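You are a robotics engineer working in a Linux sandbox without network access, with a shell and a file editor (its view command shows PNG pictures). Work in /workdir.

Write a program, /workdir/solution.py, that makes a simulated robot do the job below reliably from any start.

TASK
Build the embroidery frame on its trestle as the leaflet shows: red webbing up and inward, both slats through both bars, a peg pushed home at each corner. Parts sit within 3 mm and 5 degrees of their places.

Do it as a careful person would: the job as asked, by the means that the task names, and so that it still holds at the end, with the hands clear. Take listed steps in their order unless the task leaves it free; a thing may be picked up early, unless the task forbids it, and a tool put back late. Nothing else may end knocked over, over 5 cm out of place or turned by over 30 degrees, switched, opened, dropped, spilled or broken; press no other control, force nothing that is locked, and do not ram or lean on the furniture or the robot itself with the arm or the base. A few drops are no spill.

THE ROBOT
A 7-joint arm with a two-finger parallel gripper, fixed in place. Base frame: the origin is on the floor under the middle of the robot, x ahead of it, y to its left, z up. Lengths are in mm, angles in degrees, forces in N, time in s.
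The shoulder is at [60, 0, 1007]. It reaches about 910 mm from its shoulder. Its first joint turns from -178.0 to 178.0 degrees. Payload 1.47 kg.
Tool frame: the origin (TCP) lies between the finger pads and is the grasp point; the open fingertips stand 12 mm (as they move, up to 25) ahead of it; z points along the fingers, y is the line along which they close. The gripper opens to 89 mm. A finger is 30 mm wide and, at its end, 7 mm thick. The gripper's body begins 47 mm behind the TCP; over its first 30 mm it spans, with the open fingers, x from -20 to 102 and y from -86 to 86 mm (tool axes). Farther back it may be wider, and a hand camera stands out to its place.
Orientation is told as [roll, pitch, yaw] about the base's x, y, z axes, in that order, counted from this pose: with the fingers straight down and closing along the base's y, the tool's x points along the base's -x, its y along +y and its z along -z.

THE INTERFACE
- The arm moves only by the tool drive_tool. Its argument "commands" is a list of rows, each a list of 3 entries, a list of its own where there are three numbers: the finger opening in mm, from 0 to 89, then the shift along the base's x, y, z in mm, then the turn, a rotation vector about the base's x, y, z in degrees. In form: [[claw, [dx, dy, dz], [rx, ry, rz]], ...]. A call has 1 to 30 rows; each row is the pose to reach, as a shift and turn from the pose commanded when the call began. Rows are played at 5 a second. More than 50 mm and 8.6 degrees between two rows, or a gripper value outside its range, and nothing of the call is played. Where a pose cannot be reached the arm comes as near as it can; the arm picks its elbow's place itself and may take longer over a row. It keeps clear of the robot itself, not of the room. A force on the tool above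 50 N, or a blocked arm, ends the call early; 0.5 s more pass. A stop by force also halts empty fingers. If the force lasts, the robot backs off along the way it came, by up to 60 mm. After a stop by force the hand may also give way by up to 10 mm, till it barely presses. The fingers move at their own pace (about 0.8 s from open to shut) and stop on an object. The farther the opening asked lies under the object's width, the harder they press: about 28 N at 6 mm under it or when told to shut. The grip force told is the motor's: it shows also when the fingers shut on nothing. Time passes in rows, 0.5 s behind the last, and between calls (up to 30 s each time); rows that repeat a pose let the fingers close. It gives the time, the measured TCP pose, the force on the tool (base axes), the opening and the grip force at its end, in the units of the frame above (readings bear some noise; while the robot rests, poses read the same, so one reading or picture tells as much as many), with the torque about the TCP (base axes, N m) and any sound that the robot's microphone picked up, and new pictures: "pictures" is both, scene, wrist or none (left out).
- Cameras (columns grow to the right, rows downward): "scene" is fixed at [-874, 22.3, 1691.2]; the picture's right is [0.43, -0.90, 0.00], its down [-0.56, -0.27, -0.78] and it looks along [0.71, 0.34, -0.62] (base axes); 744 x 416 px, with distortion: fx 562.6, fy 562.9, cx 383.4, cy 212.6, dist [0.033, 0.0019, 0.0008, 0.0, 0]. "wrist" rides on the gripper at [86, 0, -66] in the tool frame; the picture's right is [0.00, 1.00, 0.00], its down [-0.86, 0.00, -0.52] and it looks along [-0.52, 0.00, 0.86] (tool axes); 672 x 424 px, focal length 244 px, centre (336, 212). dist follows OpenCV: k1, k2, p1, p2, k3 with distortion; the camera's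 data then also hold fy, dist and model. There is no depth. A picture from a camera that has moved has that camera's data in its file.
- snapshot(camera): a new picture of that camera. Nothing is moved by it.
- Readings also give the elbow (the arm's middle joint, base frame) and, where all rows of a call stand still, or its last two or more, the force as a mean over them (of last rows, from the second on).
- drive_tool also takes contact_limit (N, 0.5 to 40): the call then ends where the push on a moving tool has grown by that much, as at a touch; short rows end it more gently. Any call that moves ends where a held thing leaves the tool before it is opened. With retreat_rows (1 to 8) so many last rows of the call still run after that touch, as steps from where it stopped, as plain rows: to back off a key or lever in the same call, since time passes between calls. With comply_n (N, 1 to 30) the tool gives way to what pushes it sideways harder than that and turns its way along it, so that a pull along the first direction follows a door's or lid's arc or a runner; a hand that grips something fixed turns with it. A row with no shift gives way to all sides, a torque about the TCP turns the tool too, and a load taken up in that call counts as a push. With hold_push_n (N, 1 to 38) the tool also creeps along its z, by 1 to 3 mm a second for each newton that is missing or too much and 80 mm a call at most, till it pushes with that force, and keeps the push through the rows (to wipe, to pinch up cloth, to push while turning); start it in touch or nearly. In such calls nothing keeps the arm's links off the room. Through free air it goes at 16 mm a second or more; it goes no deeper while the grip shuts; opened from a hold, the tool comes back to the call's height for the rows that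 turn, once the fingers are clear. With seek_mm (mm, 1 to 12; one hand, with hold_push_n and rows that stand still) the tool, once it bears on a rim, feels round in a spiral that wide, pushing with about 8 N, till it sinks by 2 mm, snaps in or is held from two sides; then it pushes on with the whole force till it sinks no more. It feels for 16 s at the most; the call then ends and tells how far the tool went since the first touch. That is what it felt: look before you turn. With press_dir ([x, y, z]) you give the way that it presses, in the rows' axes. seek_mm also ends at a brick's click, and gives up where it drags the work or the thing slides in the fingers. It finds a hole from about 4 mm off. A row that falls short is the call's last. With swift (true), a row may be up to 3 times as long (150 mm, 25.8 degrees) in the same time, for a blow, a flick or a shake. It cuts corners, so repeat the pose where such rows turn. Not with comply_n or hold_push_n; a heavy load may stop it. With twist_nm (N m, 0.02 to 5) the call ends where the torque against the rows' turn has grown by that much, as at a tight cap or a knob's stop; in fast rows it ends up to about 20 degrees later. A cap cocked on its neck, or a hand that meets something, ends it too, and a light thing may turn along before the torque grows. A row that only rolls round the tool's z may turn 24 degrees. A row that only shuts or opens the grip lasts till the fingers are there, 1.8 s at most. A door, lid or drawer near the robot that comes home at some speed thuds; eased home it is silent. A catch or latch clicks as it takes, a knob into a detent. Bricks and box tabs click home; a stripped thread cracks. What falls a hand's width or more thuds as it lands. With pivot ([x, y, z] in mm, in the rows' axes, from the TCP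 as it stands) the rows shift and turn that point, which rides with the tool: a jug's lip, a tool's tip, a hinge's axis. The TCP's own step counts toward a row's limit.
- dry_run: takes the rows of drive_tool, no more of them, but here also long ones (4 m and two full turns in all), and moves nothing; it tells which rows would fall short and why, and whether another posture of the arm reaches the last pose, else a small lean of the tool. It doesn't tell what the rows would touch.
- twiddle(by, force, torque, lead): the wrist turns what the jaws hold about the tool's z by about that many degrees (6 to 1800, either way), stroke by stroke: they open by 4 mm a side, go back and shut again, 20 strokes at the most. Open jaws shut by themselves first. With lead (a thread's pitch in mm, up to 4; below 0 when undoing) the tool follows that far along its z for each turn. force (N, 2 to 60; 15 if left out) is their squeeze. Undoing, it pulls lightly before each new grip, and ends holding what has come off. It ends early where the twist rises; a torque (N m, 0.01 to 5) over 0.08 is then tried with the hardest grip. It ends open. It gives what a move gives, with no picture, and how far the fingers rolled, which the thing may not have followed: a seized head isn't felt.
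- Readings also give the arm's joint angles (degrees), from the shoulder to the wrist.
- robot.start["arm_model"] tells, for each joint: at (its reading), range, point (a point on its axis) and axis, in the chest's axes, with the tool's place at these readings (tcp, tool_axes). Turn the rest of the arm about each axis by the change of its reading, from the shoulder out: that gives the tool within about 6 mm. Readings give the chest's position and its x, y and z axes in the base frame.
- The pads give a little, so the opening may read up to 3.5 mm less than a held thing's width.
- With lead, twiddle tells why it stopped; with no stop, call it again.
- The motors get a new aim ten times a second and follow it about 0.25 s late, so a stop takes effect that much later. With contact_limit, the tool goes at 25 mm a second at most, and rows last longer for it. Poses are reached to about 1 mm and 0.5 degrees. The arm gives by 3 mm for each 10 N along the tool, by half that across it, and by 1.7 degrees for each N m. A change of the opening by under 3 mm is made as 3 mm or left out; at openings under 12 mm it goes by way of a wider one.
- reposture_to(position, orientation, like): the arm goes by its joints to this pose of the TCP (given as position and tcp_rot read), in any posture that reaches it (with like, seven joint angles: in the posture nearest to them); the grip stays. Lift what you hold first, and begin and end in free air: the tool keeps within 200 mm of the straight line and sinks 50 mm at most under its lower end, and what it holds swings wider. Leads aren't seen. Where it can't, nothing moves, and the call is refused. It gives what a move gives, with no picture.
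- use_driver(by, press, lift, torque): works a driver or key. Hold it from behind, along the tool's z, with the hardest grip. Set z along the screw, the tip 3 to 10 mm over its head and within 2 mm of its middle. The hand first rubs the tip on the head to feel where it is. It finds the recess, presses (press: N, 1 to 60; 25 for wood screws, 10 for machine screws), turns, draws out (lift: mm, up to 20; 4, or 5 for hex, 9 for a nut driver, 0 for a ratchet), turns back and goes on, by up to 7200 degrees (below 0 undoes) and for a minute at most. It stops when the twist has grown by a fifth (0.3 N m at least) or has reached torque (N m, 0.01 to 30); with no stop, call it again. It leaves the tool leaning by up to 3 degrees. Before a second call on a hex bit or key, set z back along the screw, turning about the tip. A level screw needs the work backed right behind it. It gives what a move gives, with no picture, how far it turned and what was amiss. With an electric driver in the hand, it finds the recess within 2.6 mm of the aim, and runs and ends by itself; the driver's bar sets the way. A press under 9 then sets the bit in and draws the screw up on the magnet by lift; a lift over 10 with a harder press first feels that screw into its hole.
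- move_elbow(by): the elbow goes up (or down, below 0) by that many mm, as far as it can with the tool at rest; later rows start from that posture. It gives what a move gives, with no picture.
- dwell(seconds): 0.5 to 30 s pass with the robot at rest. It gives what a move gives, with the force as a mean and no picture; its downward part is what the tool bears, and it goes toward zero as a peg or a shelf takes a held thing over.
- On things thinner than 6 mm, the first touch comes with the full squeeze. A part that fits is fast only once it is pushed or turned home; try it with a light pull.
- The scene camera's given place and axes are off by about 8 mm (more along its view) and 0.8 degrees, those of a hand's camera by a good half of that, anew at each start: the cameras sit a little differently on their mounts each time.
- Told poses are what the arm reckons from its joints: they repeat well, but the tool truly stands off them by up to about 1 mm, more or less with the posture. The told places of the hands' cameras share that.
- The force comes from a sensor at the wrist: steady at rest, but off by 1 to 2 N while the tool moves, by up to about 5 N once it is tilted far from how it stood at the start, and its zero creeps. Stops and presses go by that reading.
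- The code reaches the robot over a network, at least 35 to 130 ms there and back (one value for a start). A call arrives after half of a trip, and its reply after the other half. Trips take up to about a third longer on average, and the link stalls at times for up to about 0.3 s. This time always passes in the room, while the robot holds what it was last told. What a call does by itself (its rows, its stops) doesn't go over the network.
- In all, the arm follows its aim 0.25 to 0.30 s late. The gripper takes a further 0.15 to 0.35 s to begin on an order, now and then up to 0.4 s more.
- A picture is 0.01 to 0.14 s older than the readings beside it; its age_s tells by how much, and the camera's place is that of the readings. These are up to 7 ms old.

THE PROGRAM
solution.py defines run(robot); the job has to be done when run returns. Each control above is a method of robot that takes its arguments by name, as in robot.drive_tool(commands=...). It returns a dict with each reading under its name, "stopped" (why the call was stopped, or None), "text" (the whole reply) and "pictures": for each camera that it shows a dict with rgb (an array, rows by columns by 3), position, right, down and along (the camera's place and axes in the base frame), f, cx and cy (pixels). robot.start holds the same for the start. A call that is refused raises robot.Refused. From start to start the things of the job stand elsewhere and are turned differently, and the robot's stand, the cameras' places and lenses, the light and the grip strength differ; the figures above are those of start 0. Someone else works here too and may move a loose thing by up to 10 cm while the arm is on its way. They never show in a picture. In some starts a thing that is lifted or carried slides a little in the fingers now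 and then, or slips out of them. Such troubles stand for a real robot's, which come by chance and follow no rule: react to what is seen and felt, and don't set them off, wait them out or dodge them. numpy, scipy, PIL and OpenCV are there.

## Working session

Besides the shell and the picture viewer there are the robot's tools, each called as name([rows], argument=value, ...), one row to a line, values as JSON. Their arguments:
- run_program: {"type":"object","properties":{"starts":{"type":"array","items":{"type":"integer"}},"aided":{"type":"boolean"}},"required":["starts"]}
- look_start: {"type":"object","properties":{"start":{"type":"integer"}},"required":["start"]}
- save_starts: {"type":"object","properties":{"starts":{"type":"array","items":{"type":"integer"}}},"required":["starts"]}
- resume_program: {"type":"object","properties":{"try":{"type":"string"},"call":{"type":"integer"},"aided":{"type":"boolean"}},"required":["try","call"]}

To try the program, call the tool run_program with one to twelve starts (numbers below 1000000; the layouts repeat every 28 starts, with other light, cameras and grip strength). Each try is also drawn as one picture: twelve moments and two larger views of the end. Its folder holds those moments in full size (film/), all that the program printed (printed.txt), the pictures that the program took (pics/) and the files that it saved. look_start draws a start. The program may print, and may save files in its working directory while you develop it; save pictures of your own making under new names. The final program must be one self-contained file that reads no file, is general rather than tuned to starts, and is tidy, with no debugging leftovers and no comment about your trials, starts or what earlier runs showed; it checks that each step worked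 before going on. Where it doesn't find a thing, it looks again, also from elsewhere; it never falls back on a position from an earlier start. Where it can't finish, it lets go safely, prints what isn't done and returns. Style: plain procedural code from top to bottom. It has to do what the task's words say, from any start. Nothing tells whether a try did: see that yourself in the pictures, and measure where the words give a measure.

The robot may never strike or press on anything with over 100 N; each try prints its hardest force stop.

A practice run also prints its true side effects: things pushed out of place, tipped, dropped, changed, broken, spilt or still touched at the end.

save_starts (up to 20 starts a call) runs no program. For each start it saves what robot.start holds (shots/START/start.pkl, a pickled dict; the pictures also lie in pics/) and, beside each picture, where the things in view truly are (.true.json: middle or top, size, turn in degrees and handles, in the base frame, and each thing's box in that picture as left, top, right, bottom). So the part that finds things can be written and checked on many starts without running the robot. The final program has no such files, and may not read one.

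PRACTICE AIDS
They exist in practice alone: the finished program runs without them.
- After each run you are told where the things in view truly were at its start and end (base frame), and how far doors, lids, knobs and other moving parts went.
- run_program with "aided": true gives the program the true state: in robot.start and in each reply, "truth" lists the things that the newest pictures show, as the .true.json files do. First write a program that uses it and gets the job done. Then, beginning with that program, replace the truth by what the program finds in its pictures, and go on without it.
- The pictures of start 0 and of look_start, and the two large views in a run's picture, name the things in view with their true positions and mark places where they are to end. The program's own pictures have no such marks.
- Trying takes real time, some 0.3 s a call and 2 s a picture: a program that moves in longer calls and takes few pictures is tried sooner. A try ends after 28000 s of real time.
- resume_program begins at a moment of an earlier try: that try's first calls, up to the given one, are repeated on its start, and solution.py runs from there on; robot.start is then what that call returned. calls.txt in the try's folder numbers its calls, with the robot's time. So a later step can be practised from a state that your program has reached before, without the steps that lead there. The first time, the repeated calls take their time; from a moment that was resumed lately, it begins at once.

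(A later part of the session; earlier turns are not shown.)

```bash
cd /workdir && ls -la . src src_014 tmp && cat mk.sh && wc -l src/*
```

```text
.:
total 112
drwxr-xr-x 10 agent agent  4096 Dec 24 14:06 .
drwxr-xr-x 22 root  root   4096 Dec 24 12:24 ..
drwxr-xr-x  2 agent agent  4096 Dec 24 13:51 __pycache__
-rw-r--r--  1 agent agent  2843 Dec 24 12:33 lib0.py
-rwxr-xr-x  1 agent agent   217 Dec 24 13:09 mk.sh
drwxr-xr-x  2 agent agent  4096 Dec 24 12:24 pics
drwxr-xr-x 38 agent agent  4096 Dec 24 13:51 runs
drwxr-xr-x 22 agent agent  4096 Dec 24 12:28 shots
-rw-r--r--  1 agent agent 59479 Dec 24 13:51 solution.py
drwxr-xr-x  2 agent agent  4096 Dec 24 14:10 src
drwxr-xr-x  2 agent agent  4096 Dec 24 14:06 src_014
drwxr-xr-x  3 agent agent  4096 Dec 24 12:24 start0
drwxr-xr-x  2 agent agent  4096 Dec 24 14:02 tmp

src:
total 100
drwxr-xr-x  2 agent agent  4096 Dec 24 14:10 .
drwxr-xr-x 10 agent agent  4096 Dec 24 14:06 ..
-rw-r--r--  1 agent agent  6106 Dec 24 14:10 a_geom.py
-rw-r--r--  1 agent agent 12875 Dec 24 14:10 b_see.py
-rw-r--r--  1 agent agent  9165 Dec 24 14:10 c_arm.py
-rw-r--r--  1 agent agent 12479 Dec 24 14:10 d_find.py
-rw-r--r--  1 agent agent  4962 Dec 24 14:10 e_hold.py
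-rw-r--r--  1 agent agent  3980 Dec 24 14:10 f_bars.py
-rw-r--r--  1 agent agent  7063 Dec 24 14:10 g_slats.py
-rw-r--r--  1 agent agent  8504 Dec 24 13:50 h_pegs.py
-rw-r--r--  1 agent agent  1345 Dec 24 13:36 y_run.py
-rw-r--r--  1 agent agent  3355 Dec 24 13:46 z_debug.py

src_014:
total 88
drwxr-xr-x  2 agent agent  4096 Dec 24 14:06 .
drwxr-xr-x 10 agent agent  4096 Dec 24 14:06 ..
-rw-r--r--  1 agent agent  5644 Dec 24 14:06 a_geom.py
-rw-r--r--  1 agent agent 11836 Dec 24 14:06 b_see.py
-rw-r--r--  1 agent agent  8628 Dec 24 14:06 c_arm.py
-rw-r--r--  1 agent agent  9034 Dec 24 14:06 d_find.py
-rw-r--r--  1 agent agent  3070 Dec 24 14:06 e_hold.py
-rw-r--r--  1 agent agent  2853 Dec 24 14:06 f_bars.py
-rw-r--r--  1 agent agent  5268 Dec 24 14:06 g_slats.py
-rw-r--r--  1 agent agent  8504 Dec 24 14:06 h_pegs.py
-rw-r--r--  1 agent agent  1345 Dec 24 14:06 y_run.py
-rw-r--r--  1 agent agent  3355 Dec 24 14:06 z_debug.py

tmp:
total 11056
drwxr-xr-x  2 agent agent    4096 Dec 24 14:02 .
drwxr-xr-x 10 agent agent    4096 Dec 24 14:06 ..
-rw-r--r--  1 agent agent 1257473 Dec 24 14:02 a.png
-rw-r--r--  1 agent agent    3752 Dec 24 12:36 ba.py
-rw-r--r--  1 agent agent     705 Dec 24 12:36 cal0.pkl
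-rw-r--r--  1 agent agent    1340 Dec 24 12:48 dev.py
-rw-r--r--  1 agent agent    1403 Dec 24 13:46 lay.py
-rw-r--r--  1 agent agent   67056 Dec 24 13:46 layouts.pkl
-rwxr-xr-x  1 agent agent     340 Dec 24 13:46 lg.sh
-rw-r--r--  1 agent agent 3818786 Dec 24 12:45 m1.png
-rw-r--r--  1 agent agent 6055641 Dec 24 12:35 m2.png
-rw-r--r--  1 agent agent     687 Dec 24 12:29 mont.py
-rw-r--r--  1 agent agent     921 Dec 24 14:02 multi.py
-rw-r--r--  1 agent agent     847 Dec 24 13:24 p1.py
-rw-r--r--  1 agent agent     809 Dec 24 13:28 p2.py
-rw-r--r--  1 agent agent    2055 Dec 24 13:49 plan.py
-rw-r--r--  1 agent agent    1056 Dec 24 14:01 refit.py
-rw-r--r--  1 agent agent     285 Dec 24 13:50 rep.py
-rw-r--r--  1 agent agent     729 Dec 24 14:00 scan.py
-rw-r--r--  1 agent agent    1498 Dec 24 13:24 show.py
-rw-r--r--  1 agent agent    1716 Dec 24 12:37 t1.py
-rw-r--r--  1 agent agent    1017 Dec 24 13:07 t10.py
-rw-r--r--  1 agent agent    1095 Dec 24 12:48 t2.py
-rw-r--r--  1 agent agent    1730 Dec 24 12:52 t3.py
-rw-r--r--  1 agent agent     477 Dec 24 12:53 t4.py
-rw-r--r--  1 agent agent    2460 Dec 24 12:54 t5.py
-rw-r--r--  1 agent agent    1535 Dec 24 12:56 t6.py
-rw-r--r--  1 agent agent     551 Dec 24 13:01 t7.py
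-rw-r--r--  1 agent agent    1144 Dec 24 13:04 t8.py
-rw-r--r--  1 agent agent    1529 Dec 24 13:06 t9.py
-rw-r--r--  1 agent agent    1185 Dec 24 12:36 z.py
#!/bin/bash
# mk.sh [final]: builds solution.py
cd /workdir
if [ "$1" = final ]; then cat src/[a-y]_*.py > solution.py; else cat src/[a-z]_*.py > solution.py; fi
python3 -m py_compile solution.py && wc -l solution.py
  154 src/a_geom.py
  260 src/b_see.py
  201 src/c_arm.py
  239 src/d_find.py
  117 src/e_hold.py
   85 src/f_bars.py
  159 src/g_slats.py
  187 src/h_pegs.py
   41 src/y_run.py
   61 src/z_debug.py
 1504 total
```

```bash
cd /workdir && cat src/a_geom.py src/b_see.py
```

```text
"""Builds the embroidery frame on its trestle: two bars, two slats, four pegs.

Parts are found by fitting their outlines in the hand camera's pictures. Poses
are 4x4 matrices; lengths are in mm and angles in degrees.
"""
import itertools

import cv2
import numpy as np
from scipy.spatial import ConvexHull
from scipy.spatial.transform import Rotation

S = {}  # what is known about the robot and the room during a run


# ---------------------------------------------------------------- poses

def shift(x=0.0, y=0.0, z=0.0):
    T = np.eye(4)
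    T[:3, 3] = x, y, z
    return T


def turn(x=0.0, y=0.0, z=0.0):
    T = np.eye(4)
    T[:3, :3] = Rotation.from_rotvec([x, y, z], degrees=True).as_matrix()
    return T


def inv(T):
    return np.linalg.inv(T)


def apply(T, points):
    return np.asarray(points, float) @ T[:3, :3].T + T[:3, 3]


def rotvec(R):
    return Rotation.from_matrix(R[:3, :3]).as_rotvec(degrees=True)


def heading(v):
    return np.degrees(np.arctan2(v[1], v[0]))


def apart(A, B):
    """Distance and angle between two poses."""
    return np.linalg.norm(A[:3, 3] - B[:3, 3]), np.linalg.norm(rotvec(inv(A) @ B))


DOWN = turn(y=180)  # the tool with its fingers straight down


# ---------------------------------------------------------------- shapes

def box(xs, ys, zs):
    return np.array(list(itertools.product(xs, ys, zs)), float)


def rings(profile, x=0.0, y=0.0):
    """Circles about a line along z, one for each (radius, height)."""
    a = np.linspace(0, 2 * np.pi, 24, endpoint=False)
    return np.array([[x + r * np.cos(t), y + r * np.sin(t), z] for r, z in profile for t in a])


# A shape is a list of convex pieces: (corners, colour key, facing). The key
# weighs red, green and blue so that the piece reads higher than what is around
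# it. A mark on a surface has the direction it faces; a solid piece has None.
WOOD, DARK, BRIGHT, HOLE, RED, TEAL = np.array(
    [[1, 0, -1], [.3, -.3, -.7], [0, .3, .5], [-1, 0, 1], [1, -1.3, .3], [-2.4, 1.2, .75]], np.float32)
UP = np.array([0, 0, 1.0])
SIDES = (-1, 1)

BAR_X, SLAT_Y = 110.0, 100.0  # the corners, from the trestle's middle
SEAT, BAR_HALF = 34.0, 14.0  # the pockets' floor over the table; half a bar's thickness
LEVEL = SEAT + BAR_HALF  # the bars' and slats' middle over the table
PEG_HEAD, PEG_SHAFT = 16.0, 34.0

BAR_NAMES = {-1: "left bar", 1: "right bar"}
SLAT_NAMES = {-1: "near slat", 1: "far slat"}
PEG_NAMES = {(-1, -1): "near left peg", (1, -1): "near right peg", (-1, 1): "far left peg", (1, 1): "far right peg"}

TRESTLE = (
    [(box((-134.6, 134.6), (128 * j, 158 * j), (0, SEAT)), DARK, None) for j in SIDES]
    + [(box((87.5 * i, 132.6 * i), (128 * j, 158.3 * j), (SEAT, 44)), DARK, None)
       for i in SIDES for j in SIDES]
    + [(box((48 * i, 72 * i), (-130, 130), (0, 12)), DARK, None) for i in SIDES]
    + [(rings([(4.5, 13.3)], 60 * i, 70 * j), BRIGHT, UP) for i in SIDES for j in SIDES])
BAR = (
    [(box((-14, 14), (-150, 150), (-14, 14)), WOOD, None),
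     (box((-4, 23), (-80, 80), (14, 15)), RED, None)]
    + [(rings([(3.4, 14 * k)], 0, SLAT_Y * j), HOLE, UP * k) for j in SIDES for k in SIDES]
    + [(box([14 * i], SLAT_Y * j + np.array([-12.5, 12.5]), (-4, 4)), HOLE, np.array([i, 0, 0]))
       for i in SIDES for j in SIDES])
SLAT = (
    [(np.vstack([box((-144, 144), (-12, 12), (-3.5, 3.5)),
                 box((-150, 150), (-9, 9), (-1.5, 1.5))]), WOOD, None)]
    + [(rings([(3.4, 3.5)], x * i), HOLE, UP) for x in (50, 80, 110) for i in SIDES])
BLOCK = [(box((-25, 25), (-90, 90), (-15, 15)), DARK, None)]
TABLE = [(box((-1500, 1500), (-1500, 1500), (-100, 0)), None, None)]
LEAFLET = [(box((-210, 210), (0, 12), (0, 300)), None, None)]
# A peg's origin is the middle of its head; z runs from its point to its head.
PEG = [(rings([(4, 8), (7.3, 4.5), (7.3, -8)]), TEAL, None),
       (rings([(2.9, -8), (2.9, -37), (1, -42)]), TEAL, None)]
SHAPES = {"bar": BAR, "slat": SLAT, "peg": PEG, "block": BLOCK}


def upright(T):
    return T[2, 2] > 0.8


def showing(kind, T):
    """The pieces that show of a part with pose T: a standing peg has its shaft in a hole."""
    return PEG[:1] if kind == "peg" and upright(T) else SHAPES[kind]


def finger_tip(gap):
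    """How far the fingertips stand ahead of the TCP at this opening."""
    return np.interp(gap, [0, 15, 30, 45, 60, 75, 89], [24.3, 24.6, 24.3, 23, 20.6, 17, 12])


def fingers(gap):
    """Both fingers as a shape in the tool frame."""
    tip, half = finger_tip(gap), gap / 2
    return [(box((-x, x), (half * j, (half + thick) * j), (tip - back, tip - front)), None, None)
            for x, thick, front, back in [(15, 7.5, 0, 12), (15, 10, 12, 24), (15, 14, 24, 45), (20, 42, 45, 95)]
            for j in SIDES]


PALM = [(box((-20, 38), (-32, 32), (-70, -46)), None, None)]  # as far as it shows in the hand's pictures
# The rest of the hand in the tool frame: camera, palm, body and wrist.
HAND = [(box(*ranges), None, None) for ranges in [
    ((60, 102), (-62, 62), (-90, -47)), ((-20, 70), (-35, 35), (-90, -47)),
    ((-40, 40), (-60, 60), (-150, -77)), ((-46, 46), (-46, 46), (-295, -150))]]


def blocks(things):
    """The boxes round all pieces of things, a list of (pose, shape).

    Each box is a matrix that maps the cube from -1 to 1 onto it.
    """
    return np.array([T @ shift(*(corners.min(0) + corners.max(0)) / 2) @ np.diag([*np.ptp(corners, axis=0) / 2, 1])
                     for T, shape in things for corners, _, facing in shape if facing is None])


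def clearance(first, second):
    """The least gap between two sets of boxes; below zero where they overlap."""
    a, b = np.broadcast_arrays(first[:, None, :3].swapaxes(2, 3), second[None, :, :3].swapaxes(2, 3))
    sides = np.concatenate([a[:, :, :3], b[:, :, :3]], 2)
    crossed = np.cross(a[:, :, :3, None], b[:, :, None, :3]).reshape(*a.shape[:2], 9, 3)
    axes = np.concatenate([sides, crossed + 1e-6], 2)
    axes /= np.linalg.norm(axes, axis=3, keepdims=True)
    between = abs(axes @ (a - b)[:, :, 3, :, None])[..., 0]
    return (between - abs(axes @ sides.swapaxes(2, 3)).sum(3)).max(2).min()


# ---------------------------------------------------------------- pictures

def make_view(picture, tool=None, gap=0.0):
    """A picture with its colours scaled so that the table reads grey."""
    rgb = picture["rgb"].astype(np.float32)
    pixels = cv2.resize(rgb, None, fx=0.125, fy=0.125, interpolation=cv2.INTER_AREA).reshape(-1, 3)
    grey = pixels[(np.ptp(pixels, axis=1) < 0.2 * pixels.mean(1))
                  & (pixels.mean(1) > 0.5 * np.percentile(pixels.mean(1), 70))]
    told = shift(*picture["position"])
    told[:3, :3] = Rotation.from_matrix(
        np.array([picture["right"], picture["down"], picture["along"]]).T).as_matrix()
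    return {"rgb": rgb / np.median(grey if len(grey) else pixels, axis=0), "told": told,
            "f": picture["f"], "centre": np.array([picture["cx"], picture["cy"]]) - 0.5,
            "tool": tool, "gap": gap}


def camera(view):
    return view["told"] if view["tool"] is None else view["told"] @ S["mount"]


def project(view, T, points):
    """Where points given in the frame T show in the picture."""
    c = apply(inv(camera(view)) @ T, points)
    return c[..., :2] / np.maximum(c[..., 2:], 1.0) * view["f"] + view["centre"]


def on_plane(view, pixels, z):
    """The points at height z that these pixels show."""
    C = camera(view)
    rays = np.c_[(pixels - view["centre"]) / view["f"], np.ones(len(pixels))] @ C[:3, :3].T
    return C[:3, 3] + rays * ((z - C[2, 3]) / np.minimum(rays[:, 2:], -1e-3))


def sample(image, pixels, outside=0.0):
    pixels = pixels.astype(np.float32)
    return cv2.remap(image, pixels[..., 0], pixels[..., 1], cv2.INTER_LINEAR,
                     borderMode=cv2.BORDER_CONSTANT, borderValue=outside)


def paint(mask, view, T, corners):
    """Marks in the mask where a convex piece shows."""
    c = apply(inv(camera(view)) @ T, corners)
    front, back = c[c[:, 2] > 10][:, None], c[c[:, 2] <= 10]
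    cuts = back + (front - back) * (10 - back[:, 2:]) / (front - back)[..., 2:]
    c = np.vstack([front[:, 0], cuts.reshape(-1, 3)])
    if len(c):
        pixels = np.round(c[:, :2] / c[:, 2:] * view["f"] + view["centre"])
        cv2.fillConvexPoly(mask, cv2.convexHull(pixels.astype(np.int32)), 1)


def hidden(view, covers=()):
    """The pixels hidden by the hand and by covers, a list of (pose, shape)."""
    mask = np.zeros(view["rgb"].shape[:2], np.uint8)
    own = [] if view["tool"] is None else [(view["tool"], fingers(view["gap"]) + PALM)]
    for T, shape in own + list(covers):
        for corners, _, _ in shape:
            paint(mask, view, T, corners)
    mask[[0, -1]] = mask[:, [0, -1]] = 1
    return cv2.dilate(mask, np.ones((5, 5), np.uint8))


def colours(view):
    """Masks of the pixels that have each material's colour."""
    if "colours" not in view:
        r, g, b = cv2.split(cv2.GaussianBlur(view["rgb"], (0, 0), 0.8) + 0.02)
        red = r > 2.2 * g
        wood = (r > 1.22 * b) & (r > 1.04 * g) & (r - b > 0.07) & ~red
        view["colours"] = {
            "red": red & (r > 0.3), "pale": wood & (g > 0.65), "dark": wood & (g < 0.75),
            "part": red & (r > 0.3) | wood & (g > 0.5),
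            "teal": (g > 1.3 * r) & (b > 1.2 * r) & (b > 0.8 * g) & (b < 1.35 * g) & (g - r > 0.05),
            "paper": (r > 1.03 * b) & (b > 0.85) & ~wood}
    return view["colours"]


# ---------------------------------------------------------------- finding things

def confirmed(view, colour, T, points):
    """For each of the points in the frame T: 1 if it shows in this colour, -1 if not, 0 if the hand hides it."""
    if "hand" not in view:
        view["hand"] = hidden(view)
    votes = (2 * colours(view)[colour].astype(np.float32) - 1) * (view["hand"] == 0)
    return sample(votes, project(view, T, points).reshape(-1, points.shape[-2], 2)).reshape(points.shape[:-1])


def search(view, frame, reach, layers, angles, count=1, cell=3.0, covers=()):
    """The best flat placements of a pattern within reach (x, y) of a frame.

    Each layer is (colour, height, rectangles); a rectangle is (x range, y range,
    weight). Gives (score, pose) pairs, best first; a perfect match scores 1.
    """
    span = max(np.hypot(np.abs(xs).max(), np.abs(ys).max()) for _, _, rs in layers for xs, ys, _ in rs)
    k = int(span / cell) + 1
    nx, ny = int(reach[0] / cell), int(reach[1] / cell)
    x, y = np.meshgrid(np.arange(-nx - k, nx + k + 1) * cell, np.arange(-ny - k, ny + k + 1) * cell)
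    seen = 1 - hidden(view, covers).astype(np.float32)
    maps = []
    for colour, z, _ in layers:
        pixels = project(view, frame, np.dstack([x, y, np.full_like(x, z)]))
        maps.append(sample((colours(view)[colour] - 0.3).astype(np.float32) * seen, pixels) + 0.3)
    u, v = np.meshgrid(np.arange(-k, k + 1) * cell, np.arange(-k, k + 1) * cell)
    best = np.full((2 * ny + 1, 2 * nx + 1), -1.0)
    best_angle = np.zeros_like(best)
    for angle in angles:
        c, s = np.cos(np.radians(angle)), np.sin(np.radians(angle))
        score = full = 0.0
        for image, (_, _, rectangles) in zip(maps, layers):
            kernel = np.zeros(u.shape, np.float32)
            for xs, ys, weight in rectangles:
                inside = np.minimum(np.ptp(xs) / 2 - abs(c * u + s * v - np.mean(xs)),
                                    np.ptp(ys) / 2 - abs(c * v - s * u - np.mean(ys)))
                kernel += weight * np.clip(inside / cell + 0.5, 0, 1)
            score = score + cv2.matchTemplate(image, kernel, cv2.TM_CCORR)
            full += kernel[kernel > 0].sum()
        best_angle[score / full > best] = angle
        best = np.maximum(best, score / full)
    found = []
    x, y = x[k:-k, k:-k], y[k:-k, k:-k]
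    xs, ys, _ = layers[0][2][0]
    for _ in range(count):
        i = np.unravel_index(best.argmax(), best.shape)
        T = shift(x[i], y[i]) @ turn(z=best_angle[i])
        found.append((best[i], frame @ T))
        local = apply(inv(T), np.dstack([x, y, 0 * x]))
        best[(abs(local[..., 0]) < 0.7 * np.ptp(xs)) & (abs(local[..., 1]) < 0.7 * np.ptp(ys))] = -1
    return found


def rim(corners, eye):
    """Evenly spread points on a convex piece's outline as seen from eye, and its direction at each."""
    hull = ConvexHull(corners)
    lit = hull.equations @ [*eye, 1] > 0
    face, k = np.nonzero(lit[:, None] & ~lit[hull.neighbors])
    if not len(face):
        return np.zeros((2, 0, 3))
    starts = corners[hull.simplices[face, (k + 1) % 3]]
    sides = corners[hull.simplices[face, (k + 2) % 3]] - starts
    lengths = np.linalg.norm(sides, axis=1)
    ends = np.cumsum(lengths)
    count = int(np.clip(ends[-1] / 2.5, 24, 260))
    at = (np.arange(count) + 0.5) * ends[-1] / count
    i = np.searchsorted(ends, at)
    directions = sides[i] / lengths[i, None]
    return starts[i] + directions * (lengths[i] - ends[i] + at)[:, None], directions


def behind(points, eye, corners):
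    """Which of the points a convex piece hides from the eye."""
    faces = ConvexHull(corners).equations
    start, end = faces @ [*eye, 1] + 0.3, points @ faces[:, :3].T + faces[:, 3] + 0.3
    crossing = start / (start - end + 1e-9)
    return np.where(end < start, crossing, 0).max(1) < np.where(end > start, crossing, 1).min(1).clip(None, 1)


def outline(view, T, shape, mask):
    """Points on a shape's visible outline, with their pixels, outward normals, keys, sizes and pieces."""
    to_camera = inv(camera(view)) @ T
    eye = inv(to_camera)[:3, 3]
    rows = [np.zeros((0, 12))]
    for piece, (corners, key, facing) in enumerate(shape):
        ray = eye - corners.mean(0)
        if facing is not None and ray @ facing < 0.3 * np.linalg.norm(ray):
            continue
        points, directions = rim(corners if facing is None else np.vstack([corners, corners - 0.01 * facing]), eye)
        ahead = apply(to_camera, points)[:, 2] > 30
        if not ahead.any():
            continue
        points, directions = points[ahead], directions[ahead]
        pixels = project(view, T, points)
        along = project(view, T, points + 0.1 * directions) - pixels
        normals = along[:, ::-1] * [1, -1] / (np.linalg.norm(along, axis=1, keepdims=True) + 1e-9)
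        inward = project(view, T, points + 0.01 * (corners.mean(0) - points)) - pixels
        normals *= -np.sign((normals * inward).sum(1))[:, None]
        blocked, keep = mask.copy(), np.ones(len(points), bool)
        for other, other_key, other_facing in shape:
            if other is not corners and facing is None and other_facing is None:
                if key is RED:
                    keep &= ~behind(points, eye, other)
                else:
                    paint(blocked, view, T, other)
        keep &= sample(blocked, (pixels + normals)[None], 1)[0] == 0
        size = 99 if facing is None else np.ptp(pixels, axis=0).min() / 2
        rows.append(np.c_[points, pixels, normals, np.tile([*key, size, piece], (len(points), 1))][keep])
    rows = np.vstack(rows)
    return rows[:, :3], rows[:, 3:5], rows[:, 5:7], rows[:, 7:10], rows[:, 10], rows[:, 11]


def edges(view, pixels, normals, keys, reach):
    """How far along each normal the picture's edge lies, and how strong it is."""
    steps = np.arange(-reach - 1.5, reach + 1.6, 0.5)
    line = pixels[:, None] + normals[:, None] * steps[:, None]
    across = (normals[:, ::-1] * [1, -1])[:, None]
    rgb = sum(sample(view["rgb"], line + across * t) for t in (-1, 0, 1)) / 3
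    profile = (rgb * keys[:, None]).sum(2) / (0.25 + 0.75 * rgb.mean((1, 2)))[:, None]
    slope = profile[:, :-4] + profile[:, 1:-3] - profile[:, 3:-1] - profile[:, 4:]
    steps = steps[2:-2]
    peak = (slope[:, 1:-1] >= slope[:, :-2]) & (slope[:, 1:-1] > slope[:, 2:])
    i = (slope[:, 1:-1] * peak * np.exp(-(steps[1:-1] / reach) ** 2)).argmax(1)
    n = np.arange(len(i))
    a, b, c = slope[n, i], slope[n, i + 1], slope[n, i + 2]
    return steps[i + 1] + 0.25 * (c - a) / np.maximum(2 * b - a - c, 1e-6), b * peak[n, i] / 2


def fit(views, shape, T, leeway, reach=6, covers=(), calibrate=False):
    """Moves a shape from the pose T until its outline lies on the pictures' edges.

    leeway tells how far it may plausibly be off, in its own frame: three shifts
    and three turns. With calibrate, the camera's mount is fitted as well. Gives
    the pose and the share of the visible outline that was matched, with small
    pieces counting as much as large ones.
    """
    prior = np.r_[leeway, [10, 10, 10, 1, 1, 1] if calibrate else [1e-4] * 6, 0.3] ** -2.0
    moved, share = np.zeros(13), 0.0
    masks = [hidden(view, covers) for view in views]
    for width in [w for w in (16, 16, 10, 10, 6, 6, 4, 4, 3, 2, 2, 2) if w <= reach]:
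        J, offset, strength, piece = [np.zeros((0, 13))], [], [], []
        for view, mask in zip(views, masks):
            points, pixels, normals, keys, size, pieces = outline(view, T, shape, mask)
            use = size > 0.6 * width
            if not use.any():
                continue
            points, pixels, normals = points[use], pixels[use], normals[use]
            d, s = edges(view, pixels, normals, keys[use], width)
            to_camera = inv(camera(view)) @ T
            c = apply(to_camera, points)
            g = np.c_[normals, -(normals * c[:, :2]).sum(1) / c[:, 2]] * view["f"] / c[:, 2:]
            h = g @ to_camera[:3, :3]
            J.append(np.c_[h, np.radians(np.cross(points, h)), -g, -np.radians(np.cross(c, g)), d * 0 + 1])
            offset += list(d - moved[12])
            strength += list(s)
            piece += list(pieces[use])
        J, offset, strength, piece = np.vstack(J), np.array(offset), np.array(strength), np.array(piece, int)
        if len(J) < 12:
            return T, 0.0
        step = np.zeros(13)
        for scale in np.array([1, 0.5, 0.3, 0.2, 0.2]) * width:
            weight = np.clip((strength - 0.04) / 0.15, 0, 1) / (1 + ((offset - J @ step) / scale) ** 2) ** 2
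            step = np.linalg.solve(J.T @ (J * weight[:, None]) + np.diag(prior),
                                   J.T @ (weight * offset) - prior * moved)
        moved += step
        T = T @ shift(*step[:3]) @ turn(*step[3:6])
        if calibrate:
            S["mount"] = S["mount"] @ shift(*step[6:9]) @ turn(*step[9:12])
        share = np.average((abs(offset - J @ step) < 1.2) & (strength > 0.05),
                           weights=1 / np.maximum(np.bincount(piece)[piece], 24))
    return T, share


def best_fit(views, shape, poses, leeway, enough=0.85, **options):
    """The fit from the first of these poses, unless it is poor and another does clearly better."""
    best = fit(views, shape, poses[0], leeway, **options)
    needed = best[1] + 0.08
    for T in poses[1:]:
        if best[1] < enough:
            result = fit(views, shape, T, leeway, **options)
            if result[1] > needed:
                best, needed = result, result[1]
    return best
```

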